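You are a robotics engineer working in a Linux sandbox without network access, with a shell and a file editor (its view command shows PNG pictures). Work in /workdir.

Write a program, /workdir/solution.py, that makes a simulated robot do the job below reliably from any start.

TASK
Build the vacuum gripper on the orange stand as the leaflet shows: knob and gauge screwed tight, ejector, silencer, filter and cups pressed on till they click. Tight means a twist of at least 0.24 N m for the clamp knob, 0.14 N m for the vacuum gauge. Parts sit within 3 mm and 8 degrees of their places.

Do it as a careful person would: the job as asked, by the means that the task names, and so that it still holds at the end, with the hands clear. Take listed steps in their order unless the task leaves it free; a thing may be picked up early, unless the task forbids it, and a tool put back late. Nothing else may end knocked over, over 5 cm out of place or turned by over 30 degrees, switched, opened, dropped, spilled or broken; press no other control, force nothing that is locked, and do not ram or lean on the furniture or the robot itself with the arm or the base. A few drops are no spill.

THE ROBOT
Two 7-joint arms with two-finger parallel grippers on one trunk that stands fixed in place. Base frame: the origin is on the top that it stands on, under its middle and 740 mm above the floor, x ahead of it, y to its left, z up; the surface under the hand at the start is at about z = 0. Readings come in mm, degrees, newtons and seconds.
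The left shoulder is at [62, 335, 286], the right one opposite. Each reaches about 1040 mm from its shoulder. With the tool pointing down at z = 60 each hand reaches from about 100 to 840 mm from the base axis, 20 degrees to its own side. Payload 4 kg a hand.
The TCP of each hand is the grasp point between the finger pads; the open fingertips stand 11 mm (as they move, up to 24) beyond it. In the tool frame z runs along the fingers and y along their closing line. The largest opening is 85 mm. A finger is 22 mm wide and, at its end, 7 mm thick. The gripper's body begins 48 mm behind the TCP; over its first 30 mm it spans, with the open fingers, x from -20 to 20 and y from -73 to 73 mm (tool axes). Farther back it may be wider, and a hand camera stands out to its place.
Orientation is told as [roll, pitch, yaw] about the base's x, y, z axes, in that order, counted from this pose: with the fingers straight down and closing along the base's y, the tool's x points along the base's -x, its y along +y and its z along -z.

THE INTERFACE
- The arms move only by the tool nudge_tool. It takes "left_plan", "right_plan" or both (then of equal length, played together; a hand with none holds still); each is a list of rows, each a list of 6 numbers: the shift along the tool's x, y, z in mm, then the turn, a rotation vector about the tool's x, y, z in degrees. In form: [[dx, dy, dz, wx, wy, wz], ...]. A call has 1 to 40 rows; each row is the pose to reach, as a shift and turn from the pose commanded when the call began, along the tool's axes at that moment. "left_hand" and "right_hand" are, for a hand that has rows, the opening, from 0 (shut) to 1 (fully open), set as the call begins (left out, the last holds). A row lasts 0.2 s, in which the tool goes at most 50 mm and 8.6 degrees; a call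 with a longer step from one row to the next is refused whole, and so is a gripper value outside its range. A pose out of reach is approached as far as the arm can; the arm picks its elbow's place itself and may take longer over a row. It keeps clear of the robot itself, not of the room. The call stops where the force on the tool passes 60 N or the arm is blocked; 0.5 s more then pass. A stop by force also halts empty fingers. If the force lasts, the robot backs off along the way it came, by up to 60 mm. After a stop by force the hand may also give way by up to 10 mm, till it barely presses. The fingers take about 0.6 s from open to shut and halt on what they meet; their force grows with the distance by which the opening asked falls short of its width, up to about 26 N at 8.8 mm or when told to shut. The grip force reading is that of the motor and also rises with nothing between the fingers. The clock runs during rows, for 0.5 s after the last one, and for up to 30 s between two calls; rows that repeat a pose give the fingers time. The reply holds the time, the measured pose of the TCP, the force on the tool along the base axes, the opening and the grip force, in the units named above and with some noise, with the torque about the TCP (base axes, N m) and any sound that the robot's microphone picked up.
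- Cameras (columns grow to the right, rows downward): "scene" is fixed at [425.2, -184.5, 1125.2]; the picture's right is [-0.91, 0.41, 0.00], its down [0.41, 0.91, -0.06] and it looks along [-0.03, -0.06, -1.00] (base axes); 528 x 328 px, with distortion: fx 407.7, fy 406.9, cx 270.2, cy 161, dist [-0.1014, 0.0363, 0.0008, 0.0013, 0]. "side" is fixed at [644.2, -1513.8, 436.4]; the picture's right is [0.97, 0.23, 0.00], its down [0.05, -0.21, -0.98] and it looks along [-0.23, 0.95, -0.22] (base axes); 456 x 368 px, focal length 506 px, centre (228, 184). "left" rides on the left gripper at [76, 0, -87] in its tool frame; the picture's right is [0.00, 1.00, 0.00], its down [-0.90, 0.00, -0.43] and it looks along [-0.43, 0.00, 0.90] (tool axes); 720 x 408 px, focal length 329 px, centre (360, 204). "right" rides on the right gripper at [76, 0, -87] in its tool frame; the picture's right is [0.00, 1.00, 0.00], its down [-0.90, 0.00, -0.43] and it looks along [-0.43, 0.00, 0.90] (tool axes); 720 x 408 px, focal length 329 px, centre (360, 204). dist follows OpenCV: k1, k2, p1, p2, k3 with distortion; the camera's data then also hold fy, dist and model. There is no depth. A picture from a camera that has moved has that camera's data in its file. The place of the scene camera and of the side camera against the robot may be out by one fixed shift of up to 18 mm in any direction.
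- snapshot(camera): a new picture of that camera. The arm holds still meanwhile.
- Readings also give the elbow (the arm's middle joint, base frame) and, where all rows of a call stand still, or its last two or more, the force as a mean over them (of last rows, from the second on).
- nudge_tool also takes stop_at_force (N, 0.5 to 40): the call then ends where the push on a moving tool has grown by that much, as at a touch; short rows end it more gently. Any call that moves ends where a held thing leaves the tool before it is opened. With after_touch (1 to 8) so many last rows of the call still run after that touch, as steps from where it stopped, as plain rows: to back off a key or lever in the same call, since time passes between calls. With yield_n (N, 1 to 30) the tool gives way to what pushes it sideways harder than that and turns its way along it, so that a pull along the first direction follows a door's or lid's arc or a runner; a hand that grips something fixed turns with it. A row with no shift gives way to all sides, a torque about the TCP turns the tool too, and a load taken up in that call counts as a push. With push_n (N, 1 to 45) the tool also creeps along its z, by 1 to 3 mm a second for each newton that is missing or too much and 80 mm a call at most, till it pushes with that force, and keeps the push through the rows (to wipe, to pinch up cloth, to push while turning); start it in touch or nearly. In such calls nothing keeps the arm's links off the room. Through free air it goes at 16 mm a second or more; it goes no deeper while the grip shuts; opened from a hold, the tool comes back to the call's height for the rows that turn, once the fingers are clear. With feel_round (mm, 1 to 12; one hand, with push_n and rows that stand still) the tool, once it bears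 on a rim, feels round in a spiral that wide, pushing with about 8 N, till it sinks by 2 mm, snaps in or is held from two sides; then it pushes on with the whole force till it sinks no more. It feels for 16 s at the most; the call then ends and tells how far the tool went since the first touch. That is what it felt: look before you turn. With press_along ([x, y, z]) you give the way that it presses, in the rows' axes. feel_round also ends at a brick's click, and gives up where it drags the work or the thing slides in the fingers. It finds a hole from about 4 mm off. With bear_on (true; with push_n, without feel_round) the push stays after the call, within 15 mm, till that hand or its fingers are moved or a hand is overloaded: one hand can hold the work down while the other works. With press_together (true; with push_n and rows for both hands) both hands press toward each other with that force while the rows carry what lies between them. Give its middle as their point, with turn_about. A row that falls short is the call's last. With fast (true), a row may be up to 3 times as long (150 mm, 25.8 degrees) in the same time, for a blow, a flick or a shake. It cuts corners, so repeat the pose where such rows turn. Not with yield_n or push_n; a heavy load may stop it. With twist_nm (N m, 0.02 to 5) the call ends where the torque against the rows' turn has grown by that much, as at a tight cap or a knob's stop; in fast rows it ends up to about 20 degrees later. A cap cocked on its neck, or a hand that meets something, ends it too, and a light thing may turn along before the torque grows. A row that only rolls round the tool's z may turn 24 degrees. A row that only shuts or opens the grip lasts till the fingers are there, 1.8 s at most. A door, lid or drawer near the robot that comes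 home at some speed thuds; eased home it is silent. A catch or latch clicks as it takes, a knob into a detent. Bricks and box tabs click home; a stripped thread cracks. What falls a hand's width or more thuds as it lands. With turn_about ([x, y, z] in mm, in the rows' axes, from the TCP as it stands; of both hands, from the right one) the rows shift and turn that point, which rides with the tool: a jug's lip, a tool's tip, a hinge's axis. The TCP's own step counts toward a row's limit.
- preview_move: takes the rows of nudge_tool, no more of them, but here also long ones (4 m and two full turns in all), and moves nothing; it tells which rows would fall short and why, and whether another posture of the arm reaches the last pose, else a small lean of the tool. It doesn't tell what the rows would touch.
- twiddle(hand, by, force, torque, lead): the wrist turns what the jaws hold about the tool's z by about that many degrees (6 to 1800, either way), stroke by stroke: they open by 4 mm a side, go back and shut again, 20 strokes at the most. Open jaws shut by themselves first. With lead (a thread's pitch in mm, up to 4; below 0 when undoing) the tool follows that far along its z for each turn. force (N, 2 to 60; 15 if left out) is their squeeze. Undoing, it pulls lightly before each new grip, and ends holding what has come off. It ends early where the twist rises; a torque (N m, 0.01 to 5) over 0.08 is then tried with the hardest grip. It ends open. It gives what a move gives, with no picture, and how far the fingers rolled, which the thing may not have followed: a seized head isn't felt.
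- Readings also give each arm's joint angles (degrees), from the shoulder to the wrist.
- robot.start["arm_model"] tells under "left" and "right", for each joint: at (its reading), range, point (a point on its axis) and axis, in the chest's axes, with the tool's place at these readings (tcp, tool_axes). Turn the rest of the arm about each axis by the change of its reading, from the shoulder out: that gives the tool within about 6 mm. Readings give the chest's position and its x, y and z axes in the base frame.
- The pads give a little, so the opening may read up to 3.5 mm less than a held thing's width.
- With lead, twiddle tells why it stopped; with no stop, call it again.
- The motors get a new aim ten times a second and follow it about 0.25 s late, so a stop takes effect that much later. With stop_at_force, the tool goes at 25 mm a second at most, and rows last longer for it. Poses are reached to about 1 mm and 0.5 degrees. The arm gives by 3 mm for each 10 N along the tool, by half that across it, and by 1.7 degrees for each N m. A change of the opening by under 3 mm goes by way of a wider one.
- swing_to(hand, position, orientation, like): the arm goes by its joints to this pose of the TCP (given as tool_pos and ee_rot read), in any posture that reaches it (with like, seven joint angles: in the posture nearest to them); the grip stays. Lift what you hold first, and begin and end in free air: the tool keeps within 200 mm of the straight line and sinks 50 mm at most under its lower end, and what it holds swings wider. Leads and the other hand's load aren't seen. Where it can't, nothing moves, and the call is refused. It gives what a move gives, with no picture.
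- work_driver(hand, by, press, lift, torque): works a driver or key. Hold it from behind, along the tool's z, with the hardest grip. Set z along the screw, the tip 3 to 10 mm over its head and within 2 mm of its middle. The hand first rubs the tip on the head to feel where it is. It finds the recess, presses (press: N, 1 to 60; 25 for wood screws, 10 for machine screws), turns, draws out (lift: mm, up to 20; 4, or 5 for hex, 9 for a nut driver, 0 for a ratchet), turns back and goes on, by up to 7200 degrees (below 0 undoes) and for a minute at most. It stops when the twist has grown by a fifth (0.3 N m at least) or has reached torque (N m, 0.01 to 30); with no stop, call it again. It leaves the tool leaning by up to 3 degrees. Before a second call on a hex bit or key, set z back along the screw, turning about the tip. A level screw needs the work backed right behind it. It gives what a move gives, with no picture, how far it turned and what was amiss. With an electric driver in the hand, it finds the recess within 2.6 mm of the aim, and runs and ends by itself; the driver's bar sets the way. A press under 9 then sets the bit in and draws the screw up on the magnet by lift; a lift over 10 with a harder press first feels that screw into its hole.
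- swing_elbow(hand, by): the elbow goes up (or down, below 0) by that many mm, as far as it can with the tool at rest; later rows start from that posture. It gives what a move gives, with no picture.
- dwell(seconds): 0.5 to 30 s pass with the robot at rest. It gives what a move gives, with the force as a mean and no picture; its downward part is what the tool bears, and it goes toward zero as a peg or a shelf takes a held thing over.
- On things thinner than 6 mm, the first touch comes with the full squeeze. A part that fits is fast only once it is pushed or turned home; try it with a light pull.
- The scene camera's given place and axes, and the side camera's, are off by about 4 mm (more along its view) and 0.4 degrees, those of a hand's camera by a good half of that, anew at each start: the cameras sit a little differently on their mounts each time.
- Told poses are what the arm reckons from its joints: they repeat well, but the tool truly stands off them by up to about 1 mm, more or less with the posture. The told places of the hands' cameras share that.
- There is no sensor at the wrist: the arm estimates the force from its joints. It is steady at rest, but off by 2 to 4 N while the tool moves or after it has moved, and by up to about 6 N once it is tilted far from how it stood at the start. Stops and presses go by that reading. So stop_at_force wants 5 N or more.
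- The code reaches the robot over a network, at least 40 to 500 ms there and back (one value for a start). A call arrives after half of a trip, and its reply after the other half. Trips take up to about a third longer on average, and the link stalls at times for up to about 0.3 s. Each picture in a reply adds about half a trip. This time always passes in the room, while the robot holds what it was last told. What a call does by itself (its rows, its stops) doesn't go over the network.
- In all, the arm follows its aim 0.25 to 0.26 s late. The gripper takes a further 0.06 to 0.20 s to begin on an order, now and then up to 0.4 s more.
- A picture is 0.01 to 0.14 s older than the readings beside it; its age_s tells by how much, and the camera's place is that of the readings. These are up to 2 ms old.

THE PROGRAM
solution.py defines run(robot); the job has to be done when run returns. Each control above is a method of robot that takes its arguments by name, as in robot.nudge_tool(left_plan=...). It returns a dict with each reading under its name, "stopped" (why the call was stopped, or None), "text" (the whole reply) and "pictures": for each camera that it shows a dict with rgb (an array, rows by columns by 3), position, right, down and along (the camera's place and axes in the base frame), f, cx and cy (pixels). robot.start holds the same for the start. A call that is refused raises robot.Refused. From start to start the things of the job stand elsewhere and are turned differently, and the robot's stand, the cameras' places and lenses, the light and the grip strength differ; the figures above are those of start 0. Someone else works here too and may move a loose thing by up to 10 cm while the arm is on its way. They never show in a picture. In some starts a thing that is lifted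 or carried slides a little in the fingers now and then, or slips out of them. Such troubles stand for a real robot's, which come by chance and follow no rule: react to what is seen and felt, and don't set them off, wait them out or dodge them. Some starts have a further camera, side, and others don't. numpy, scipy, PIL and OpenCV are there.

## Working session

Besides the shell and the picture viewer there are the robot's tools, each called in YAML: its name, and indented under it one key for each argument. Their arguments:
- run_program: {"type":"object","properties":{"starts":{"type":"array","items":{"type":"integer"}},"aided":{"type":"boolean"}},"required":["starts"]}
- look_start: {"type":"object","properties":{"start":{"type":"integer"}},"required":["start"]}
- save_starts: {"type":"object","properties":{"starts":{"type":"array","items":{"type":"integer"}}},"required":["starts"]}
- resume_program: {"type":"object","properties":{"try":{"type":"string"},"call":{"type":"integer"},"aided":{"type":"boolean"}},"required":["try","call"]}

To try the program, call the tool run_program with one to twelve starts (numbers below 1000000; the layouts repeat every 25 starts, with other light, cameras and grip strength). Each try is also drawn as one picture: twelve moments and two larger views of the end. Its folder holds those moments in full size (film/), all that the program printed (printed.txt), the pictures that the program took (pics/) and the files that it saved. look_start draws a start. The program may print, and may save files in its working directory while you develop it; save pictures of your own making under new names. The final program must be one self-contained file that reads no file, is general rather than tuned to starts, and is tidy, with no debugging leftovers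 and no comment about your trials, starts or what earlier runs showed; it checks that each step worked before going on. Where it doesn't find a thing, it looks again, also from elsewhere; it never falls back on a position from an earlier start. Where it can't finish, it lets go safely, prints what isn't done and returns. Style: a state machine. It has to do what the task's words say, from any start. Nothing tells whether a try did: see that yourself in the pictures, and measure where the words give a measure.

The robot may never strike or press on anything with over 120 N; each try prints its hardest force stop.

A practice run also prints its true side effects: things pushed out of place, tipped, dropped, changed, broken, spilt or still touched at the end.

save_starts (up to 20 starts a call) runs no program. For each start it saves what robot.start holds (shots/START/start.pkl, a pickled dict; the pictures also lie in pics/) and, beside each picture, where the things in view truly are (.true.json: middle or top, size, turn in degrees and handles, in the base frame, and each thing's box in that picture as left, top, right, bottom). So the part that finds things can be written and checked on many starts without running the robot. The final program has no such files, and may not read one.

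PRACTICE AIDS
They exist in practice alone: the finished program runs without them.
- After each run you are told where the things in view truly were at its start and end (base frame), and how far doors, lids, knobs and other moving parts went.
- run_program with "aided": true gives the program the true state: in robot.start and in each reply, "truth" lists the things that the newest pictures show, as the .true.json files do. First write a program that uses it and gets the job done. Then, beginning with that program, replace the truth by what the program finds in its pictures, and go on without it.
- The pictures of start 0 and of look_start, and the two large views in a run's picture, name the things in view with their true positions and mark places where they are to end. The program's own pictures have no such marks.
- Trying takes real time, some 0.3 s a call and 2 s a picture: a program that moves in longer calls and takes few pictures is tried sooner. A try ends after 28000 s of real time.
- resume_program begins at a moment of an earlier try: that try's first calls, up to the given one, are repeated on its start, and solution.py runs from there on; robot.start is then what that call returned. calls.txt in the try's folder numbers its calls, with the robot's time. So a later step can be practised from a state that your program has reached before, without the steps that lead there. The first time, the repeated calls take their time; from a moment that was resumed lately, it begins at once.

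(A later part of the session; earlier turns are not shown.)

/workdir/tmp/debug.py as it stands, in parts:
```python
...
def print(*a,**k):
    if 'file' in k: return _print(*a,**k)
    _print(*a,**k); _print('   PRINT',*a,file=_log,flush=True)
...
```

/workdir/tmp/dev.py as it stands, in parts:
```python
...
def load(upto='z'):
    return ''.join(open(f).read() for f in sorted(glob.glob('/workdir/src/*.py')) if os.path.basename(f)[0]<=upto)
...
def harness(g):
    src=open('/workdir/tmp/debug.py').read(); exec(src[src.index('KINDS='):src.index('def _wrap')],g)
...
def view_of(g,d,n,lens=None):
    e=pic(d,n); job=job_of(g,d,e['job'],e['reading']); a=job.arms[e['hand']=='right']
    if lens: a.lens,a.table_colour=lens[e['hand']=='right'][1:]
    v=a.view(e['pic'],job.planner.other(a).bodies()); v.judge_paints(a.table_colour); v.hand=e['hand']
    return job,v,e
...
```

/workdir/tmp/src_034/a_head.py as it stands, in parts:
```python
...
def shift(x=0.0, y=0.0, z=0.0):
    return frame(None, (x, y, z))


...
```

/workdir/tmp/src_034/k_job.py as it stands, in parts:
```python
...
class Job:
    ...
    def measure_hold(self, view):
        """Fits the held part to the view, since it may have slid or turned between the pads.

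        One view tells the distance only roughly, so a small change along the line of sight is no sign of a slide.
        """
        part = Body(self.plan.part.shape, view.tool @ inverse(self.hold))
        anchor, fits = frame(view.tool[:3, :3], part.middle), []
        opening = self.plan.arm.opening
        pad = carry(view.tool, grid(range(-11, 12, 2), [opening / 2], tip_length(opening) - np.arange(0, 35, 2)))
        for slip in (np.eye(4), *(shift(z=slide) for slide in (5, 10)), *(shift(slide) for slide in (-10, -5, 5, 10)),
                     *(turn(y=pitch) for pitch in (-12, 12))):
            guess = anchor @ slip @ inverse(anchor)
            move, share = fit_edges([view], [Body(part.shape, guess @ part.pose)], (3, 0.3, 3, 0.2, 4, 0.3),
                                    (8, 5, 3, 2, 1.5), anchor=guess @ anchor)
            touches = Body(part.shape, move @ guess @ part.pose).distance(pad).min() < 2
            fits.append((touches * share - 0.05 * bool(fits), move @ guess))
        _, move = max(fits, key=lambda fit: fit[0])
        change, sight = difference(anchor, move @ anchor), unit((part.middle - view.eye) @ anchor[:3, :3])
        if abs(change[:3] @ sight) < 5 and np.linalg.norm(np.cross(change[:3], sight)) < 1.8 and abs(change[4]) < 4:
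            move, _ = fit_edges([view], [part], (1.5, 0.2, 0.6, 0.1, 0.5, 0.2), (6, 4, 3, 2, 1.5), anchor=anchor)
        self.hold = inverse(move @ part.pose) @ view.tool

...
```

```bash
cd /workdir && cat src/h_find.py src/i_world.py
```

```text
# ---------------------------------------------------------------- finding things

CELL = 3.0
MAP_X, MAP_Y = np.arange(-150, 850, CELL), np.arange(-850, 850, CELL)
GOOD, CERTAIN = 0.5, 0.68

BOARD = Shape([box(0, 305, 210, 0.6, SHINY)], [    # with the lines between its printed panels
    *(line((-204, -0.7, z), (204, -0.7, z)) for z in (96, 185)),
    *(line((x, -0.7, low), (x, -0.7, 185)) for x, low in ((-122, 7), (-41, 96), (41, 7), (122, 96)))])
FOOT = Shape([box(0, 2, 210, 96.5, SHINY, y=96.5, edges="")])
WALL = Shape([box(0, 1500, 1500, 200, SHINY, y=393, edges="")])


def leaflet_bodies(pose):
    """The leaflet, its foot and the wall, from the middle of its bottom edge; y points at the wall."""
    return [Body(BOARD, pose @ turn(x=-30)), Body(FOOT, pose), Body(WALL, pose)]


def find_leaflet(views, stand):
    """The share of the leaflet's lines that the views show, and its pose.

    The fit to those lines starts round the pose that best parts the plain table from the print and the wall.
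    """
    eyes, rays, table = [], [], []
    for view in views:
        pixels = grid(*(np.arange(5, size, 9) for size in view.size))
        pixels = pixels[np.isinf(view.cover[pixels[:, 1] // 2, pixels[:, 0] // 2])]
        eyes.append(np.tile(view.eye, (len(pixels), 1)))
        rays.append(view.rays(pixels))
        light = cv2.GaussianBlur(np.log(view.image.mean(-1) + 6), (0, 0), 1)
        busy = cv2.dilate(cv2.morphologyEx(light, cv2.MORPH_BLACKHAT, np.ones((7, 7))), np.ones((21, 21)))
        plain = np.minimum(view.paints[[TABLE, WOOD]].max(0), ramp(busy, 0.16, 0.06))
        table.append(plain[pixels[:, 1], pixels[:, 0]])
    eyes, rays, table = np.vstack(eyes) - stand.pose[:3, 3], np.vstack(rays), np.concatenate(table)
    floor = eyes - rays * eyes[:, 2:] / rays[:, 2:]
    lean = turn(x=-30)[:3, :3]

    def merit(yaw, back, asides):
        axes = turn(z=yaw)[:3, :3]
        x, y, _ = (floor @ axes - (0, back, 0)).T
        start, way = (eyes @ axes - (0, back, 0)) @ lean, rays @ axes @ lean
        across, _, height = (start - way * start[:, 1:2] / way[:, 1:2]).T
        across = np.where((way[:, 1] > 0) & (height < 305), across, np.inf)
        hidden = (y > 193) | (y > 0) & ((np.abs(x - asides[:, None]) < 210) | (np.abs(across - asides[:, None]) < 210))
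        return -(hidden @ (table + 0.3))

    best = np.array([-90.0, 150.0, 0.0])
    for steps, counts in (((6, 20, 20), (13, 5, 10)), ((2, 6, 6), (3, 3, 3))):
        yaws, backs, asides = (middle + step * np.arange(-n, n + 1) for middle, step, n in zip(best, steps, counts))
        merits = [merit(yaw, back, asides) for yaw, back in grid(yaws, backs)]
        best = grid(yaws, backs, asides)[np.argmax(merits)]
    fits = []
    for yaw, back, aside in best + grid((-2, 2), range(0, 41, 10), range(-30, 31, 10)):
        pose = shift(*stand.pose[:2, 3]) @ turn(z=yaw) @ shift(aside, back)
        move, share = fit_edges(views, leaflet_bodies(pose)[:1], (6, 6, 0, 0, 0, 2), (6, 4, 3, 2), anchor=pose)
        fits.append((share, move @ pose))
    return max(fits, key=lambda fit: fit[0])


def map_table(views):
    """For each cell of the map: how far it lies inside the outline of what the views show of the table."""
    points = grid(MAP_X, MAP_Y, [0.0])
    gain, most = np.sum([view.gains(view.project(points), BLUE, np.linalg.norm(points - view.eye, axis=1) - 15)
                         for view in views], axis=0)
    bare = (gain < -0.7 * most).astype(np.uint8).reshape(len(MAP_X), -1)
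    count, labels, sizes, _ = cv2.connectedComponentsWithStats(cv2.erode(bare, np.ones((3, 3), np.uint8)))
    inside = np.zeros_like(bare)
    if count > 1:
        cv2.fillConvexPoly(inside, cv2.convexHull(np.argwhere(labels == 1 + sizes[1:, 4].argmax())[:, ::-1]), 1)
    return CELL * cv2.distanceTransform(inside, cv2.DIST_L2, 5)


def spots(views, kind, region, level):
    """Places within the region where a paint of this kind shows that nothing known accounts for, best first."""
    (x, y), radius = region
    xs, ys = MAP_X[np.abs(MAP_X - x) < radius + 60], MAP_Y[np.abs(MAP_Y - y) < radius + 60]
    found = []
    for paint, height, size in kind.marks:
        points = grid(xs, ys, [level + height])
        total, count = np.zeros((2, len(xs), len(ys)))
        for view in views:
            distance = np.linalg.norm(points - view.eye, axis=1)
            gain, most = view.gains(view.project(points), paint, distance - 15)
            total += (np.maximum(gain, 0) / distance ** 3).reshape(total.shape)
            count += ((most > 0) / distance ** 3).reshape(total.shape)
        inner, outer = (cv2.GaussianBlur(total, (0, 0), size * part / CELL)
                        / (cv2.GaussianBlur(count, (0, 0), size * part / CELL) + 1e-10) for part in (0.5, 1.5))
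        merit = (inner - 1.2 * outer) * (count > 0)
        width = 2 * int(size / CELL) + 1
        for i, j in np.argwhere((merit > 0.04) & (merit == cv2.dilate(merit, np.ones((width, width), np.uint8)))):
            if apart((xs[i], ys[j]), (x, y)) < radius:
                found.append((merit[i, j], xs[i], ys[j]))
    return [np.array(spot[1:]) for spot in sorted(found, reverse=True)]


def resting(kind, place, yaw, tilt, level=0.0):
    """The pose of a thing that rests with its middle over the place. Its x is the side that is uppermost."""
    pose = turn(z=yaw) @ turn(y=-tilt)
    middle = carry(pose, kind.shape.middle)
    return shift(place[0] - middle[0], place[1] - middle[1], level + kind.shape.depth_along(-pose[2, :3])) @ pose


@dataclass
class Ground:
    """What things may stand on: a level plane and the furniture on it."""
    level: float
    furniture: list

    def levels(self, kind, place, doubt):
        """The heights that a thing may stand on, whose place is known to within the doubt."""
        levels = {self.level}
        for support in self.furniture if kind.grips and not self.level else ():
            x, y, _ = carry(inverse(support.pose), (*place[:2], 0))
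            base, post = support.shape.solids[:2]
            outside = max(abs(x) - base.a, abs(y) - base.b)
            if support.kind is REST and kind is WASHER and math.hypot(x, y) < 8 + doubt:
                return {post.z1}
            if outside < -doubt:
                return {base.z1}
            if outside < doubt:
                levels.add(base.z1)
        return levels


def overlap(thing, bodies):
    """How far the thing would reach into the bodies. The trays' pegs don't count, since a part may stand over one."""
    trays = (WIDE_TRAY.shape, NARROW_TRAY.shape)
    return -clearance(thing.balls(), [Body(Shape(body.shape.solids[:1]), body.pose) if body.shape in trays else body
                                      for body in bodies])


def qualities(views, body, offsets, slack=False):
    """From 0 to 1, how well the views show the body at each of a square of offsets.

    With slack, each view may put the body one offset further, since no two of them agree exactly.
    """
    rated = np.array([view.rate(body, offsets, 24) for view in views])
    if slack and len(views) > 1:
        side, steps = math.isqrt(len(offsets)), grid((0, -1, 1), (0, -1, 1))
        for sums in rated:
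            gain = np.pad(sums[:, :, 0].sum(1).reshape(side, side), 1, constant_values=-np.inf)
            choice = np.argmax([np.roll(gain, -step, (0, 1))[1:-1, 1:-1].ravel() for step in steps], axis=0)
            sums[:] = (sums + 2 * sums[np.arange(len(offsets)) + steps[choice] @ (side, 1)]) / 3
    gain, seen = rated[..., 0].sum(0), rated[..., 1].sum(0)
    whole = rated[rated[:, :, 0, 1].max(1).argmax(), ..., 2]
    shares = gain / (np.maximum(seen, (0.65, 0.5) * whole) + 10)
    return 0.7 * shares.min(1) + 0.3 * shares.max(1)


def best_fit(views, kind, place, tilt, level):
    """The thing of this kind and tilt that best fits the views near the place."""
    span = 360 / (kind.sides or (2 if kind is SLEEVE and tilt == LYING else 1))
    yaw_step = 15 if kind.sides else {0: 0, LEANING: 45, INVERTED: 0}.get(tilt, 30)
    yaws = np.arange(0, span, yaw_step or span)
    step, count = max(3.0, kind.shape.reach / 12), 4 if kind.shape.reach < 60 else 6
    for stage in range(3):
        offsets = grid(*[step * np.arange(-count, count + 1)] * 2, [0.0])
        rated = np.array([qualities(views, Body(kind.shape, resting(kind, place, yaw, tilt, level)), offsets, stage > 0)
                          for yaw in yaws])
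        turned, moved = np.unravel_index(rated.argmax(), rated.shape)
        place, yaw, quality = place + offsets[moved, :2], yaws[turned], rated.max()
        if quality < 0.15:
            break
        step, count, yaw_step = max(step / 2, 1.0), 3 - stage, yaw_step / 2
        yaws = np.unique(yaw + yaw_step * np.arange(-1, 2))
    return Thing.at(kind, resting(kind, place, yaw, tilt, level), quality)


def polish(views, thing, hiders):
    """Brings a thing's edges onto those in the views, and tells what share of them it found."""
    tilt = tilt_of(thing.pose)
    lean = 8 if 5 < tilt < 45 else 0
    yaw = 6 if thing.kind.sides or 45 < tilt < 135 else 0
    scale = max(view.focal / np.linalg.norm(view.eye - thing.middle) for view in views)
    move, share = fit_edges(views, [thing], (3, 3, 0.5 + lean / 3, lean, lean, yaw),
                            (1.5 + 2 * scale, 1.5 + scale, 2, 1.5), hiders, shift(*thing.middle))
    thing.pose = move @ thing.pose
    return share


def key_merit(views, kind, pose, hiders):
    """How clearly the views show the holes and pins that tell a thing's sides apart, where this pose has them."""
    solids = kind.shape.solids
    key, rest = Body(Shape(solids[-kind.keys:]), pose), Body(Shape(solids[:-kind.keys]), pose)
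    rows = np.vstack([edge_equations(view, [key], [rest, *hiders], pose, 2) for view in views])
    return float(np.sum(rows[:, 7] * (np.abs(rows[:, 6]) < 1.2)) / (len(rows) + 20))


def orient(views, thing, hiders):
    """The thing with its edges fitted, turned so that its holes and pins are where the views show them."""
    kind, options = thing.kind, []
    for yaw in range(0, 360, 360 // kind.sides if kind.keys else 360):
        for slide in (0, -8, 8) if kind is FRAME else (0,):
            option = Thing.at(kind, thing.pose @ turn(z=yaw) @ shift(slide))
            option.quality = (thing.quality + polish(views, option, hiders)) / 2
            key = kind.keys and key_merit(views, kind, option.pose, hiders)
            options.append((option.quality + key + 0.02 * (not options), option))
    return max(options, key=lambda pair: pair[0])[1]


def propped(views, thing, hiders):
    """A flat thing as it best fits the views with one side resting on something."""
    anchor, lean, fits = shift(*thing.middle), math.degrees(6 / thing.shape.reach), []
    for yaw in range(0, 360, 60):
        pose = lifted(anchor, 3) @ turn(z=yaw) @ turn(y=lean) @ turn(z=-yaw) @ inverse(anchor) @ thing.pose
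        move, share = fit_edges(views, [Body(thing.shape, pose)], (3, 3, 3, lean, lean, 6 * bool(thing.kind.sides)),
                                (8, 6, 4, 3, 2, 1.5), hiders, anchor)
        fits.append((share, move @ pose))
    thing = Thing.at(thing.kind, max(fits, key=lambda fit: fit[0])[1])
    thing.quality = qualities(views, thing, np.zeros((1, 3)))[0]
    return orient(views, thing, hiders)


def outlined(views, kind, places, hiders):
    """The thing of this kind that best fits the views at one of the places, by its edges alone."""
    maps, centre, options = [view.strange_edges() for view in views], places.mean(0), []
    for tilt in kind.tilts:
        for yaw in range(0, 360, 20 if tilt % 180 else 360):
            body, merit = Body(kind.shape, resting(kind, centre, yaw, tilt, centre[2])), 0
            for view, edges in zip(views, maps):
                points = carry(body.pose, kind.shape.edges(carry(inverse(body.pose), view.eye))[::2, :3])
                depth, _ = body.cast(view.eye, unit(points - view.eye))
                points = points[depth > np.linalg.norm(points - view.eye, axis=1) - 0.7]
                pixels = view.project(points + (places - centre)[:, None]).astype(np.float32)
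                merit += cv2.remap(edges, pixels, None, cv2.INTER_LINEAR).mean(1)
            options.append((merit.max(), Thing.at(kind, shift(*places[merit.argmax()] - centre) @ body.pose)))
    things = [thing for _, thing in sorted(options, key=lambda option: -option[0])[:6]]
    for thing in things:
        thing.quality = polish(views, thing, hiders) * (overlap(thing, hiders) < 3)
    return max(things, key=lambda thing: thing.quality)


def recognise(views, kind, place, ground, hiders):
    """The thing of this kind that best fits the views near the place, however it lies, by its paints and its edges."""
    point = np.r_[place, ground.level + 10]
    views = sorted((view for view in views if view.contains(view.project(point), -40)),
                   key=lambda view: np.linalg.norm(view.eye - point))[:4]
    best, promise = Thing.at(kind, shift(*point), 0.0), 0.0
    for tilt in kind.tilts if views else ():
        for level in ground.levels(kind, place, 14):
            thing = best_fit(views, kind, place, tilt, level)
            promise = max(promise, thing.quality)
            if thing.quality > 0.3:
                thing = orient(views, thing, hiders)
                thing.quality -= {0: 0.0, LEANING: 0.07, TOPPLING: 0.07}.get(tilt, 0.02)
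                thing.quality -= 0.08 * (level not in ground.levels(kind, thing.middle, 3))
                thing.quality -= 0.03 * max(overlap(thing, ground.furniture) - 2, 0)
                best = max(best, thing, key=lambda thing: thing.quality)
        if promise < 0.05 or best.quality > 0.78:
            break
    if kind in (PLATE, FRAME, WASHER) and 0.3 < best.quality < CERTAIN:
        thing = propped(views, best, hiders)
        thing.quality -= 0.1
        best = max(best, thing, key=lambda thing: thing.quality)
    return best


# ---------------------------------------------------------------- what is where

EVERYWHERE = ((300.0, 0.0), 850.0)
LITTER = Body(Shape([box(-400, 30, 2000, 2000, TABLE)]), np.eye(4))   # the table and what may lie on it unseen
PLINTH = Body(Shape([drum(0, 94, 50, SHINY), box(92, 107, 96, 27, SHINY, x=-22)]), np.eye(4))
MAST = Body(Shape([drum(0, 900, 35, SHINY)]), shift(0, 0, 100) @ turn(y=-18))   # with the berth that the robot gives it
ARM_BASE = Shape([drum(0, 160, 50, SHINY), drum(160, 340, 56, SHINY)])


def surroundings(part):
    """The region in which to look for a part that isn't where it was."""
    return part.middle[:2], 130 + part.shape.reach / 2


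def levelled(pose, height):
    return shift(pose[0, 3], pose[1, 3], height) @ turn(z=heading(pose[:, 0]))


class World:
    """What the robot has seen of its table, and how many steps of the leaflet are done."""

    def __init__(self, arms):
        self.trunk = [PLINTH, MAST, *(Body(ARM_BASE, shift(*arm.chain.shoulder[:2])) for arm in arms)]
        self.room = list(self.trunk)
        self.furniture, self.loose = [], []
        self.stand = self.leaflet = self.frame_pose = None
        self.inland_map = np.zeros((len(MAP_X), len(MAP_Y)))
        self.done = 0

    def seat(self, step):
        """The pose of a step's part once it is home."""
        on_stand = self.stand.pose @ shift(*LEAFLET[1].place)
        frame_pose = on_stand if self.frame_pose is None else self.frame_pose
        if step.kind is FRAME:
            return frame_pose
        return (self.stand.pose if step.base is STAND else frame_pose) @ shift(*step.place)

    def assembly(self, steps):
        return [Thing.at(step.kind, self.seat(step)) for step in LEAFLET[:steps]]

    def bodies(self, without=None):
        return [*self.room, *self.furniture, *self.assembly(self.done), *(p for p in self.loose if p is not without)]

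    def missing(self, held=None):
        """How many of each kind are still needed and not known to be anywhere."""
        return (Counter(step.kind for step in LEAFLET[self.done:])
                - Counter(part.kind for part in [*self.loose, held] if part))

    def inland(self, places):
        """How far inside the table's edge these places are."""
        cells = (np.asarray(places)[..., :2] - (MAP_X[0], MAP_Y[0])) / CELL
        rows, columns = np.moveaxis(np.clip(cells, 0, np.array(self.inland_map.shape) - 1).astype(int), -1, 0)
        return self.inland_map[rows, columns]

    def expect(self, views, held=None):
        for view in views:
            view.expect([*self.bodies(), *filter(None, [held])])

    def detect(self, views, wanted, region, level=0.0, least=GOOD):
        """Finds so many of each kind in the region, or one more if it is plain; the views then expect them."""
        ground, known, candidates, found = Ground(level, self.furniture), self.bodies(), [], []
        for kind, count in wanted.items():
            tried = []
            for place in [p for p in spots(views, kind, region, level) if self.inland(p) > 4][:2 * count + 4]:
                if sum(thing.quality > CERTAIN for thing in tried) >= max(count, 1):
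                    break
                if all(apart(place, thing.middle) > kind.shape.half[1] or thing.quality < GOOD for thing in tried):
                    tried.append(recognise(views, kind, place, ground, known))
                    tried[-1].quality -= 0.1 * (not kind.sides and clearance(tried[-1].balls(), self.room) < 12)
            candidates += tried
        for thing in sorted(candidates, key=lambda thing: -thing.quality):
            count = sum(other.kind is thing.kind for other in found)
            displaced = self.loose if thing.kind.sides and thing.quality > CERTAIN else ()
            if (thing.quality > (least if count < wanted[thing.kind] else CERTAIN) and count <= wanted[thing.kind]
                    and overlap(thing, [body for body in known + found if body not in displaced]) < 5):
                found.append(thing)
        for view, thing in itertools.product(views, found):
            view.expect_also(thing)
        return found

    def find_stand(self, views):
        """Finds the stand and the leaflet behind it, and tells whether the views show both well."""
        self.room, self.furniture = list(self.trunk), []
        self.expect(views)
        self.inland_map = map_table(views)
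        self.furniture = self.detect(views, {STAND: 1}, EVERYWHERE)
        if not self.furniture:
            return False
        self.stand = self.furniture[0]
        share, self.leaflet = find_leaflet(views, self.stand)
        self.room += leaflet_bodies(self.leaflet)
        return share > 0.5

    def find_furniture(self, views):
        """Finds the trays, and which way the stand is turned; its pin is likeliest away from the leaflet."""
        self.expect(views)
        polish(views, self.stand, self.room)
        for kind in (WIDE_TRAY, NARROW_TRAY, REST):
            self.furniture += self.detect(views, {kind: 1}, EVERYWHERE, least=0.35)
        self.stand.pose = max((self.stand.pose @ turn(z=yaw) for yaw in range(0, 360, 90)), key=lambda pose: (
            key_merit(views, STAND, pose, self.room) + 0.1 * pose[:, 1] @ self.leaflet[:, 1]))

    def confirm(self, view, part):
        """Whether a close view agrees with where the part is thought to be. If so, the part is fitted to it."""
        others = self.bodies(part)
        view.expect(others)
        gain, seen, whole = view.rate(part, np.zeros((1, 3)), 24)[0, 0]
        if seen < 0.3 * whole:
            return gain >= 0
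        offsets = grid(*[np.arange(-6, 6.1, 1.5)] * 2, [0.0])
        rated = qualities([view], part, offsets) - 0.02 * np.linalg.norm(offsets, axis=1)
        fits = [replace(part, pose=shift(*offset) @ part.pose) for offset in (np.zeros(3), offsets[rated.argmax()])]
        share, fit = max(((polish([view], fit, others), fit) for fit in fits), key=lambda pair: pair[0])
        fit.quality = max((rated.max() + share) / 2, share - 0.1)
        if fit.quality < 0.75:
            rival = recognise([view], part.kind, part.middle[:2], Ground(0.0, self.furniture), others)
            fit = rival if rival.quality > fit.quality + 0.06 else fit
        if fit.quality < 0.45 + 0.1 * seen / whole or abs(tilt_of(fit.pose) - tilt_of(part.pose)) > 10:
            return False
        part.pose, part.quality = (orient([view], fit, others) if part.kind.keys else fit).pose, fit.quality
        return True

    def update(self, views, region, held=None, confirmed=None):
        """Forgets the loose parts that the views miss, adds those that have turned up, and returns the lost ones."""
        loose, self.loose = self.loose, []
        self.expect(views, held)
        offsets = grid(*[np.arange(-4.0, 5, 2)] * 2, [0.0])
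        for part in loose:
            gain, _, whole = np.array([view.rate(part, offsets, 16)[:, 0] for view in views]).T
            if part is confirmed or gain.sum(1).max() >= -0.1 * whole.max():
                self.loose.append(part)
        for view, part in itertools.product(views, self.loose):
            view.expect_also(part)
        missing = self.missing(held)
        kinds = dict.fromkeys(step.kind for step in LEAFLET[self.done:])
        large = self.detect(views, {kind: 1 for kind in kinds if kind.sides and missing[kind]}, region)
        self.loose = [part for part in self.loose if part is confirmed or overlap(part, large) < 5] + large
        missing = self.missing(held)
        self.loose += self.detect(views, {kind: missing[kind] for kind in kinds if not kind.sides}, region)
        return [part for part in loose if part not in self.loose and self.missing(held)[part.kind]]

    def find_fallen(self, views):
        """Adds the missing parts that lie on what is built. On the frame, the white ones show only by their edges."""
        tier = min(self.done, 2)
        support = [self.stand, *self.assembly(tier)][-1]
        level = support.pose[2, 3] + (40, 12, 12)[tier]
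        self.expect(views)
        found = self.detect(views, self.missing(), (self.stand.middle[:2], 120), level, least=0.62)
        self.loose += [part for part in found if support.distance([(*part.middle[:2], level)])[0] < 2]
        places = grid(*(np.arange(-110, 110, 2.0) + middle for middle in support.middle[:2]), [level])
        room = np.min([body.distance(places + 14 * UP) for body in self.bodies()], axis=0)
        places = places[(support.distance(places) < 1) & (room > 7)]
        for kind in (kind for kind in self.missing() if kind in (WASHER, GAUGE, SILENCER)):
            part = outlined(views, kind, places, self.bodies())
            if part.quality > 0.6:
                self.loose.append(part)

    def refit(self, view, steps, hiders=()):
        """Fits the stand, and the frame if it is among so many steps, to a close view of them."""
        reaches, mounted = (8, 5, 3, 2, 1.5), self.assembly(steps)
        self.stand.pose, self.frame_pose = levelled(self.stand.pose, 0), None
        move, _ = fit_edges([view], [self.stand], (1.5, 1.5, 0.6, 0, 0, 0.7), reaches, [*mounted, *self.loose, *hiders])
        self.stand.pose = move @ self.stand.pose
        if steps > 1:
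            pose = levelled(mounted[1].pose, LEAFLET[1].place[2])
            move, _ = fit_edges([view], [Body(FRAME.shape, pose)], (2, 2, 0.6, 0, 0, 3), (12, *reaches),
                                [*mounted[2:], *hiders])
            self.frame_pose = move @ pose

    def measure(self, view, step):
        """The share of its edges that the view shows of the step's part on its pin, and its height over its seat."""
        fits = []
        for height in np.arange(0, step.entry + 3, 5):
            move, share = fit_edges([view], [Body(step.kind.shape, lifted(self.seat(step), height))],
                                    (0.6, 0.6, 3, 0, 0, 3 * bool(step.kind.sides)), (6, 4, 3, 2, 1.5), self.bodies())
            fits.append((share - 0.05 * (height > 0), height + move[2, 3]))
        return max(fits)
```

```bash
cd /workdir && cat tmp/t_hs3.py; cat tmp/mk.sh; cat tmp/debug.py; cat tmp/rep.py
```

```text
from dev import *
import numpy as np,re
g={}; exec(load(),g); harness(g); globals().update({k:v for k,v in g.items() if not k.startswith('__')})
np.set_printoptions(suppress=True,precision=1,linewidth=200)
R=pickle.load(open('aligns2.pkl','rb'))
for name in dict.fromkeys(r['name'] for r in R):
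    D=[]
    for r in [r for r in R if r['name']==name][:70]:
        v=View(r['rgb'],r['pose'],[Body(finger_shape(r['opening']),r['tool'])]); part=Body(KINDS[name].shape,r['tool']@inverse(r['plan']))
        anchor=frame(r['tool'][:3,:3],part.middle)
        move,share=fit_edges([v],[part],(3,.3,3,.2,4,.3),(8,5,3,2,1.5),anchor=anchor); c=difference(anchor,move@anchor)
        ray=unit((part.middle-v.eye)@anchor[:3,:3]); D.append([c[:3]@ray,c[0]*ray[2]-c[2]*ray[0],c[4],share*10])
    D=np.array(D); print(f'{name:14s} ray',ray,'along',np.percentile(D[:,0],[3,25,50,75,97]),'across',np.percentile(D[:,1],[3,25,50,75,97]),'pitch',np.percentile(D[:,2],[3,25,50,75,97]),'share',np.median(D[:,3]).round(1))
#!/bin/bash
# mk.sh [extra python lines]
cd /workdir; cat src/*.py tmp/debug.py > solution.py; for l in "$@"; do echo "$l" >> solution.py; done
cd tmp && python3 -c "import sys; sys.path.insert(0,'..'); import solution" && echo built


# ======== development harness
import pickle,time,os,sys,traceback
np.set_printoptions(suppress=True,precision=1,linewidth=200)
DBG=dict(n=0,pics=0,job=None,state=None,t0=time.time())
_log=open('log.txt','w')
def dlog(*a): print(*a,file=_log,flush=True)
def _extra(r):
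    keys=('clock','left_','right_','chest')
    return ' | '.join(l for l in r['text'].split('\n') if l and not l.startswith(keys) and 'joints allow' not in l)[:260]
_call=Link.call
def call(self,control,**k):
    t=time.time(); DBG['n']+=1
    try: r=_call(self,control,**k)
    except Trouble as e: dlog(DBG['n'],control,'REFUSED',e,np.round(self.reading[k['hand']+'_joint angles']) if 'hand' in k else '',np.round(k.get('like',0))); raise
    h=k.get('hand') or ('left' if 'left_plan' in k else 'right'); G=lambda w:np.array(r[f'{h}_{w}'])
    o={a:(round(b,2) if isinstance(b,float) else b) for a,b in k.items() if a not in('hand','position','orientation','like','press_along') and not a.endswith('plan')}
    dlog(f"{DBG['n']:4d} t={r['clock']:.0f}/{time.time()-t:.1f} {control[:5]} {h[0]} {o or ''} p={G('tool_pos')} r={G('ee_rot')} F={G('force')} w={G('width')}",(G('joint angles').round() if control=='swing_to' or len(k.get(h+'_plan',()))>=20 else ''),_extra(r))
    return r
Link.call=call
def picture(self):
    r=self.link.robot.snapshot(camera=self.name); DBG['n']+=1; DBG['pics']+=1; job=DBG['job']
    e=dict(hand=self.name,pic=r['pictures'][self.name],reading={k:v for k,v in self.link.reading.items() if k not in('pictures','arm_model')},truth=r.get('truth'),state=DBG['state'],n=DBG['n'],job=freeze(job))
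    pickle.dump(e,open(f"p{DBG['pics']:03d}.pkl",'wb')); dlog(f"{DBG['n']:4d} picture {DBG['pics']} {self.name} {DBG['state']}"); DBG['truth']=r.get('truth')
    return e['pic']
Arm.picture=picture
KINDS={k.name:k for k in list(globals().values()) if isinstance(k,Kind)}
def freeze(job):
    T=lambda t:(t.kind.name,t.pose,t.quality); w=job.world; p=job.plan
    return dict(done=w.done,furniture=[T(t) for t in w.furniture],loose=[T(t) for t in w.loose],leaflet=w.leaflet,frame=w.frame_pose,inland=np.minimum(w.inland_map,255).astype(np.uint8),
      arms=[(a.aim,a.lens,a.table_colour) for a in job.arms],hold=job.hold,on_pin=job.on_pin,felt=job.felt_home,lead=job.lead,
      plan=p and dict(arm=p.arm.name,part=T(p.part),start=p.start,hold=p.hold,back=p.back,width=p.width,opening=p.opening,tilt=p.tilt,goal=p.goal,step=p.step and LEAFLET.index(p.step)))
def thaw(job,f):
    T=lambda t:Thing.at(KINDS[t[0]],t[1],t[2]); w=job.world
    w.done=f['done']; w.furniture=[T(t) for t in f['furniture']]; w.loose=[T(t) for t in f['loose']]; w.stand=w.furniture[0] if w.furniture else None
    w.leaflet=f['leaflet']; w.frame_pose=f['frame']; w.inland_map=f['inland'].astype(float)
    if w.leaflet is not None: w.room+=leaflet_bodies(w.leaflet); job.planner.choose_parking()
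    for a,s in zip(job.arms,f['arms']): a.aim,a.lens,a.table_colour=s
    p=f['plan']; job.hold=f['hold'] if 'hold' in f else (p['hold'] if f['holding'] else None); job.on_pin=f.get('on_pin'); job.felt_home=f.get('felt',False); job.lead=f.get('lead')
    if p:
        part=next((t for t in w.loose if t.kind.name==p['part'][0] and np.allclose(t.pose,p['part'][1])),None) or T(p['part'])
        job.plan=Plan(job.arms[p['arm']=='right'],part,p['start'],p['hold'],p.get('back',UP),p.get('width',part.kind.width),p['opening'],p['tilt'],9,0,p['goal'],None if p['step'] is None else LEAFLET[p['step']])
def say(t): return f"{t.kind.name.split()[-1]}{t.middle.round().astype(int)}"+(f"t{tilt_of(t.pose):.0f}" if tilt_of(t.pose)>3 else '')+f"q{t.quality:.2f}"
def _wrap(name):
    f=getattr(Job,name)
    def g(self):
        DBG['job']=self; DBG['state']=name; t=time.process_time(); n=DBG['n']
        if name!='survey': pickle.dump(dict(job=freeze(self),state=name),open(f's{n:04d}_{name}.pkl','wb'))
        dlog(f"== {name} (step {self.world.done}, call {n}, real {time.time()-DBG['t0']:.0f})")
        if DBG.get('stop') and DBG['stop'](self,name): return State.FINISH
        try: r=f(self)
        except Trouble as e: dlog('   TROUBLE',e); raise
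        p=self.plan
        if name=='choose' and p: dlog(f"   plan {p.arm.name} {say(p.part)} slant {180-tilt_of(p.hold):.0f} open {p.opening} gap {p.gap:.0f}{'' if p.back[2]>.99 else ' aslant'} ->",'step' if p.step else p.goal[:3,3],f'cpu {time.process_time()-t:.1f}')
        if name in('survey','search'): dlog('   ',' '.join(say(t) for t in self.world.furniture+self.world.loose),f'cpu {time.process_time()-t:.1f}')
        if name=='align': dlog('   hold',difference(p.hold,self.hold),'seat',self.world.seat(p.step)[:3,3],round(heading(self.world.seat(p.step)[:,0]),1))
        if name=='insert': dlog(f'   height {self.on_pin} clicked {self.link.clicked}')
        return r
    setattr(Job,name,g)
for _s in State:
    if _s is not State.FINISH: _wrap(_s.name.lower())
_measure=World.measure
def measure(self,view,step):
    r=_measure(self,view,step); dlog(f'   measure {step.kind.name} share {r[0]:.2f} height {r[1]:.1f}'); return r
World.measure=measure
_mh=Job.measure_hold
def mh(self,view):
    _mh(self,view); d=difference(self.plan.hold,self.hold)
    if np.linalg.norm(d)>2.5: dlog('   SLID',self.plan.part.kind.name,d)
Job.measure_hold=mh
_print=print
def print(*a,**k):
    if 'file' in k: return _print(*a,**k)
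    _print(*a,**k); _print('   PRINT',*a,file=_log,flush=True)
RESUME=None
def run(robot):
    if RESUME:
        folder,name=RESUME; first=pickle.load(open(f'/workdir/runs/{folder}/first.pkl','rb')); now=robot.start
        class R:
            start={**first,**{k:v for k,v in now.items() if k!='pictures'}}
            def __getattr__(s,k): return getattr(robot,k)
        pickle.dump(first,open('first.pkl','wb'))
        job=Job(R()); s=pickle.load(open(f'/workdir/runs/{folder}/{name}.pkl','rb')); thaw(job,s['job']); DBG['n']=int(name[1:5])
        job.survey=lambda:State[s['state'].upper()]
    else:
        pickle.dump(robot.start,open('first.pkl','wb')); job=Job(robot)
    DBG['job']=job
    try: job.run()
    except Exception: dlog(traceback.format_exc()); raise
import sys,glob,re
for run in sys.argv[1:]:
  for d in sorted(glob.glob(f'/workdir/runs/{run}*')):
    L=open(d+'/log.txt').read().split('\n'); n=0; st=''; ev=[]; sh=[]; tw=[]; clicks=0; moves=0
    for l in L:
        m=re.match(r'\s*(\d+) ',l)
        if m: n=int(m.group(1))
        if l.startswith('=='): st=l.split()[1]; moves+=st=='set_down'
        if 'TROUBLE' in l: ev.append(f'{n} {st}: '+l.split('TROUBLE')[1].strip()[:58])
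        elif 'REFUSED' in l: ev.append(f'{n} {st}: REFUSED')
        elif 'SLID' in l: ev.append(f'{n} '+re.sub(r' +',' ',l.strip()))
        elif "isn't home" in l or 'look round' in l or 'Traceback' in l or 'finish:' in l: ev.append(f'{n} '+l.strip()[:70])
        elif 'feel_round' in l: ev.append(f'{n} feel '+l.split('touch:')[-1][-24:])
        elif '   measure' in l: sh.append(l.split('share')[1].replace(' height ','/').strip().lstrip('0'))
        elif ' twidd ' in l: tw.append(('T' if 'torque asked' in l else '-' if 'stopped' not in l else '?'))
        if 'heard' in l:
            h=l.split('heard:')[1][:50]
            if re.search('snap|click',h) and 'pop' not in h: clicks+=1
            else: ev.append(f'{n} heard{h}')
    print(d.split('/')[-1],'clicks',clicks,'twiddle',''.join(tw),'moves',moves,'shares',' '.join(sh))
    for e in ev: print('    ',e)
```

```bash
cd /workdir && cat tmp/t_hs.py; cat tmp/t_hs2.py; cat tmp/dev.py; ls runs/034_start1021 | head -20
```

```text
import glob,re,sys,numpy as np,collections,pickle
np.set_printoptions(suppress=True,precision=1,linewidth=200)
names=['plate','frame','washer','knob','gauge','ejector','silencer','filter']+['sleeve']*4+['cup']*4
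R=[]
for run in sys.argv[1:]:
  for d in sorted(glob.glob(f'/workdir/runs/{run}*')):
    L=open(d+'/log.txt').read()
    for m in re.finditer(r'== align \(step (\d+).*?\n(.*?)== insert.*?\n(.*?)\n==',L,re.S):
        h=re.search(r'hold \[([^]]*)\]',m[2]); p=re.search(r'picture (\d+)',m[2]); hh=re.search(r'height (\S+) clicked (\S+)',m[3])
        if not h or 'TROUBLE' in m[2]: continue
        f=re.search(r'first touch: \[([^]]*)\]',m[3])
        R.append(dict(d=d,pic=int(p[1]),kind=names[int(m[1])],hold=np.array(h[1].split(),float),height=hh and hh[1]!='None' and float(hh[1]),feel=f and np.array(f[1].split(','),float),look='picture' in m[3]))
pickle.dump(R,open('aligns.pkl','wb'))
for k in dict.fromkeys(names):
    S=[r for r in R if r['kind']==k]; H=np.array([r['hold'] for r in S]); big=np.linalg.norm(H,axis=1)>2.5
    hs=np.array([r['height'] for r in S if r['height'] not in (None,False)])
    print(k,len(S),'mean',H[~big].mean(0)[[0,2,4]],'sd',H[~big].std(0)[[0,2,4]],'height pct',np.percentile(hs,[5,50,95]),'feel',sum(r['feel'] is not None for r in S),'big',big.sum())
    for r,b in zip(S,big):
        if b and k in('sleeve','knob','filter','ejector','gauge'): print('      ',r['d'][-13:],r['pic'],r['hold'][[0,2,4]],'h',r['height'] and round(r['height'],1),r['feel'])
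from dev import *
import numpy as np,re
g={}; exec(load(),g); harness(g); globals().update({k:v for k,v in g.items() if not k.startswith('__')})
np.set_printoptions(suppress=True,precision=1,linewidth=200)
R=pickle.load(open('aligns.pkl','rb')); out=[]
for r in R:
    e=pic(r['d'],r['pic']); p=e['job']['plan']; kind=KINDS[p['part'][0]]
    link=Link(FakeRobot(pickle.load(open(r['d']+'/first.pkl','rb')))); link.reading=e['reading']; a=Arm(link,e['hand']); a.lens=e['job']['arms'][e['hand']=='right'][1]
    v=a.view(e['pic'],()); 
    out.append(dict(r,rgb=e['pic'],pose=v.pose,tool=v.tool,opening=a.opening,plan=p['hold'],name=kind.name))
pickle.dump(out,open('aligns2.pkl','wb'))
import sys,pickle,glob,time,os
sys.path.insert(0,'/workdir/tmp')
def load(upto='z'):
    return ''.join(open(f).read() for f in sorted(glob.glob('/workdir/src/*.py')) if os.path.basename(f)[0]<=upto)
def start(s): return pickle.load(open(f'/workdir/shots/{s}/start.pkl','rb'))
def tiles(T,n,name='/workdir/tmp/show.png'):
    import numpy as np,cv2
    T=list(T); h=max(t.shape[0] for t in T); w=max(t.shape[1] for t in T)
    T=[np.pad(t,((0,h-t.shape[0]+2),(0,w-t.shape[1]+2),(0,0))) for t in T]
    while len(T)%n: T.append(T[0]*0)
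    cv2.imwrite(name,np.vstack([np.hstack(T[i:i+n]) for i in range(0,len(T),n)])[...,::-1])
def overlay(g,view,bodies,hiders=(),size=500,pad=8,box=None):
    import numpy as np,cv2
    P=[]
    for b in bodies:
        e=b.shape.edges(g['carry'](g['inverse'](b.pose),view.eye)); P.append(g['carry'](b.pose,e[:,:3]))
    P=np.vstack(P); P=P[view.shows(P,[*bodies,*hiders])]; uv=view.project(P)
    if len(uv)==0: return np.zeros((10,10,3),np.uint8)
    lo=np.maximum(uv.min(0).astype(int)-pad,0); hi=uv.max(0).astype(int)+pad+1
    if box: lo,hi=np.array(box[:2]),np.array(box[2:])
    im=view.rgb[lo[1]:hi[1],lo[0]:hi[0]]; k=size/max(im.shape[:2])
    im=cv2.resize(im,None,fx=k,fy=k,interpolation=cv2.INTER_CUBIC)
    for a in (uv-lo+.5)*k-.5: cv2.circle(im,tuple(np.round(a).astype(int)),1,(0,255,255),-1)
    return im
def mkview(g,pic,pos,lens,width=85.0):
    import numpy as np
    tool=g['frame'](np.array([pic['right'],pic['down'],pic['along']]).T@g['LENS'][:3,:3].T,pos)
    v=g['View'](pic,tool@lens,[g['Body'](g['finger_shape'](min(width,85)),tool)]); v.tool=tool
    return v
def ortho(v,c,half,z,res=0.5,yaw=0):
    import numpy as np,cv2
    a=np.arange(-half[0],half[0],res); b=np.arange(-half[1],half[1],res)
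    X,Y=np.meshgrid(a,-b); co,si=np.cos(np.radians(yaw)),np.sin(np.radians(yaw))
    P=np.stack([c[0]+co*X-si*Y,c[1]+si*X+co*Y,0*X+z],-1)
    im=cv2.remap(v.rgb,v.project(P).astype(np.float32),None,cv2.INTER_CUBIC)
    for t in np.arange(-400,401,20):
        u=int(round((t+half[0])/res)); w=int(round((half[1]-t)/res))
        if 0<=u<im.shape[1]: im[:6,u]=255; im[-6:,u]=255; cv2.putText(im,str(t),(u-10,18),0,.33,(0,0,255),1)
        if 0<=w<im.shape[0]: im[w,:6]=255; im[w,-6:]=255; cv2.putText(im,str(t),(8,w+4),0,.33,(0,0,255),1)
    return im
def logs(run):
    out={}
    for d in sorted(glob.glob(f'/workdir/runs/{run}_start*')):
        if os.path.exists(d+'/log.pkl'): out[int(d.split('start')[1])]=pickle.load(open(d+'/log.pkl','rb'))
    return out
class FakeRobot:
    class Refused(Exception): pass
    def __init__(s,start): s.start=start
def mkviews(g,L,cal=2):
    link=g['Link'](FakeRobot(L['start'])); arms={h:g['Arm'](link,h) for h in ('left','right')}; V=[]
    for h,a in arms.items():
        a.lens=g['calibrate_lens']([L['start']['pictures'][h]]+[e['pic'] for e in L['log'] if e['hand']==h][:cal-1])
    for e in L['log']:
        link.reading=e['reading']; a=arms[e['hand']]; o=arms['left' if e['hand']=='right' else 'right']
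        v=a.view(e['pic'],o.bodies()); v.hand=e['hand']
        if a.table_colour is None: a.table_colour=v.table_colour()
        v.judge_paints(a.table_colour); V.append(v)
    return arms,V
def harness(g):
    src=open('/workdir/tmp/debug.py').read(); exec(src[src.index('KINDS='):src.index('def _wrap')],g)
def folder(d): return d if d.startswith('/') else f'/workdir/runs/{d}'
def job_of(g,d,frozen=None,reading=None):
    job=g['Job'](FakeRobot(pickle.load(open(folder(d)+'/first.pkl','rb'))))
    if frozen: g['thaw'](job,frozen)
    if reading: job.link.reading=reading
    return job
def pic(d,n): return pickle.load(open(f'{folder(d)}/p{n:03d}.pkl','rb'))
def view_of(g,d,n,lens=None):
    e=pic(d,n); job=job_of(g,d,e['job'],e['reading']); a=job.arms[e['hand']=='right']
    if lens: a.lens,a.table_colour=lens[e['hand']=='right'][1:]
    v=a.view(e['pic'],job.planner.other(a).bodies()); v.judge_paints(a.table_colour); v.hand=e['hand']
    return job,v,e
def survey_views(g,d):
    f=sorted(glob.glob(folder(d)+'/s*_choose.pkl'))[0]; J=pickle.load(open(f,'rb'))['job']; V=[]; n=1
    while os.path.exists(f'{folder(d)}/p{n:03d}.pkl') and pic(d,n)['state']=='survey': V.append(view_of(g,d,n,J['arms'])[1]); n+=1
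    return job_of(g,d,J),V
def crops(V,P,r=45,size=200):
    import numpy as np,cv2
    T=[]
    for i,v in enumerate(V):
        u=v.project(np.array(P,float))
        if v.contains(u,-10):
            k=r*v.focal/np.linalg.norm(v.eye-P); M=np.array([[2*k/size,0,u[0]-k],[0,2*k/size,u[1]-k]])
            im=cv2.warpAffine(v.rgb,M,(size,size),flags=cv2.INTER_CUBIC|cv2.WARP_INVERSE_MAP); cv2.putText(im,str(i+1),(3,12),0,.4,(0,0,255),1); T.append(im)
    return T
calls.txt
film
film.png
first.pkl
log.txt
p001.pkl
p002.pkl
p003.pkl
p004.pkl
p005.pkl
p006.pkl
p007.pkl
p008.pkl
p009.pkl
p010.pkl
p011.pkl
p012.pkl
p013.pkl
p014.pkl
p015.pkl
```

```bash
cd /workdir/tmp && export OMP_NUM_THREADS=1 && python3 t_hs.py 031 034 | head -60 && cat > t_hs4.py <<'E'
from dev import *
import numpy as np,re
np.set_printoptions(suppress=True,precision=1,linewidth=200)
src=load()
old="*(shift(z=slide) for slide in (5, 10))"
assert old in src
G=[]
for s in (src,src.replace(old,"*(shift(z=slide) for slide in (-9, 5, 10))")):
    g={}; exec(s,g); harness(g); G.append(g)
R=pickle.load(open('aligns.pkl','rb'))
n=0
for r in R:
    out=[]
    for g in G:
        job,v,e=view_of(g,r['d'],r['pic']); h0=job.hold.copy(); job.measure_hold(v); out.append(g['difference'](h0,job.hold))
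    n+=1
    if np.linalg.norm(out[0]-out[1])>0.5: print(r['d'][-13:],r['pic'],r['kind'],out[0],out[1],r['height'],flush=True)
print(n)
E
time timeout 560 python3 t_hs4.py
```

```text
plate 23 mean [0.4 0.1 0. ] sd [0.3 0.2 0.2] height pct [-0.2  0.3  0.6] feel 0 big 0
frame 23 mean [ 0.1 -0.3  0.1] sd [0.2 0.3 0.1] height pct [-0.3  0.2  1.1] feel 0 big 0
washer 23 mean [ 0.4 -0.1 -0.1] sd [0.4 0.2 0.1] height pct [-0.2  0.3  0.7] feel 0 big 0
knob 23 mean [ 0.8 -0.5 -0.1] sd [0.4 0.3 0.1] height pct [ 5.9  7.2 10.7] feel 2 big 1
       031_start1005 35 [ 2.4 -1.4 -0. ] h 10.5 None
gauge 23 mean [0.2 0.  0.2] sd [0.3 0.3 0.1] height pct [2.1 3.1 3.9] feel 0 big 2
       031_start1009 45 [ 0.8 -2.3  1.5] h 0.8 None
       034_start1014 50 [ 1.7 -0.5 -5.6] h 2.5 None
ejector 23 mean [ 0.1 -0.   0.2] sd [0.3 0.2 0.1] height pct [-0.6 -0.3  0.5] feel 4 big 1
       034_start1015 65 [ 4.3 -3.2 -4.5] h -0.5 [ 0.8  1.3 -6.1]
silencer 23 mean [ 0.5  0.  -0. ] sd [0.5 0.2 0.1] height pct [-0.7 -0.3  0.9] feel 1 big 0
filter 23 mean [0.3 0.1 0. ] sd [0.3 0.2 0.2] height pct [-0.3  0.2  0.6] feel 6 big 0
sleeve 94 mean [ 0.4 -0.2  0.3] sd [0.4 0.2 0.3] height pct [-1.6 -0.6 39.5] feel 4 big 2
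       031_start1001 70 [ 2.  -2.  -0.8] h 43.2 None
       031_start1010 54 [ 2.8 -2.6 -0.7] h -2.1 None
cup 91 mean [ 0.3 -0.  -0. ] sd [0.3 0.1 0.1] height pct [-0.9  0.1  0.9] feel 19 big 0
369
real	1m15.396s
user	1m12.897s
sys	0m2.479s
```

```bash
cd /workdir/tmp && python3 t_hs.py 027 028 031 034 >/dev/null; python3 - <<'E'
import pickle,numpy as np
np.set_printoptions(suppress=True,precision=1,linewidth=200)
R=pickle.load(open('aligns.pkl','rb'))
for r in R:
    if r['kind'] in('sleeve','plate','frame','washer') and r['height'] and r['height']>2.5: print(r['d'][-13:],r['pic'],r['kind'],r['hold'],round(r['height'],1),r['feel'])
E
```

```text
/027_start501 98 sleeve [ 0.7  0.  -0.3 -0.   0.2  0. ] 43.2 None
/028_start609 45 washer [-0.9  0.  -0.  -0.  -0.  -0. ] 6.9 None
/028_start610 68 sleeve [ 2.5  0.  -1.7 -0.  -1.2 -0. ] 41.9 None
031_start1001 70 sleeve [ 2.   0.  -2.  -0.  -0.8  0. ] 43.2 None
031_start1001 89 sleeve [ 1.   0.  -0.2 -0.   0.3  0. ] 42.8 None
031_start1005 63 sleeve [ 0.9 -0.  -0.2 -0.   0.3 -0. ] 42.9 None
031_start1010 63 sleeve [ 0.5 -0.  -0.3  0.   0.3  0. ] 43.1 None
031_start1011 69 sleeve [ 0.6  0.  -0.2 -0.   0.4 -0. ] 43.5 None
034_start1021 74 sleeve [ 0.1  0.   0.1 -0.  -0.   0. ] 37.8 None
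```

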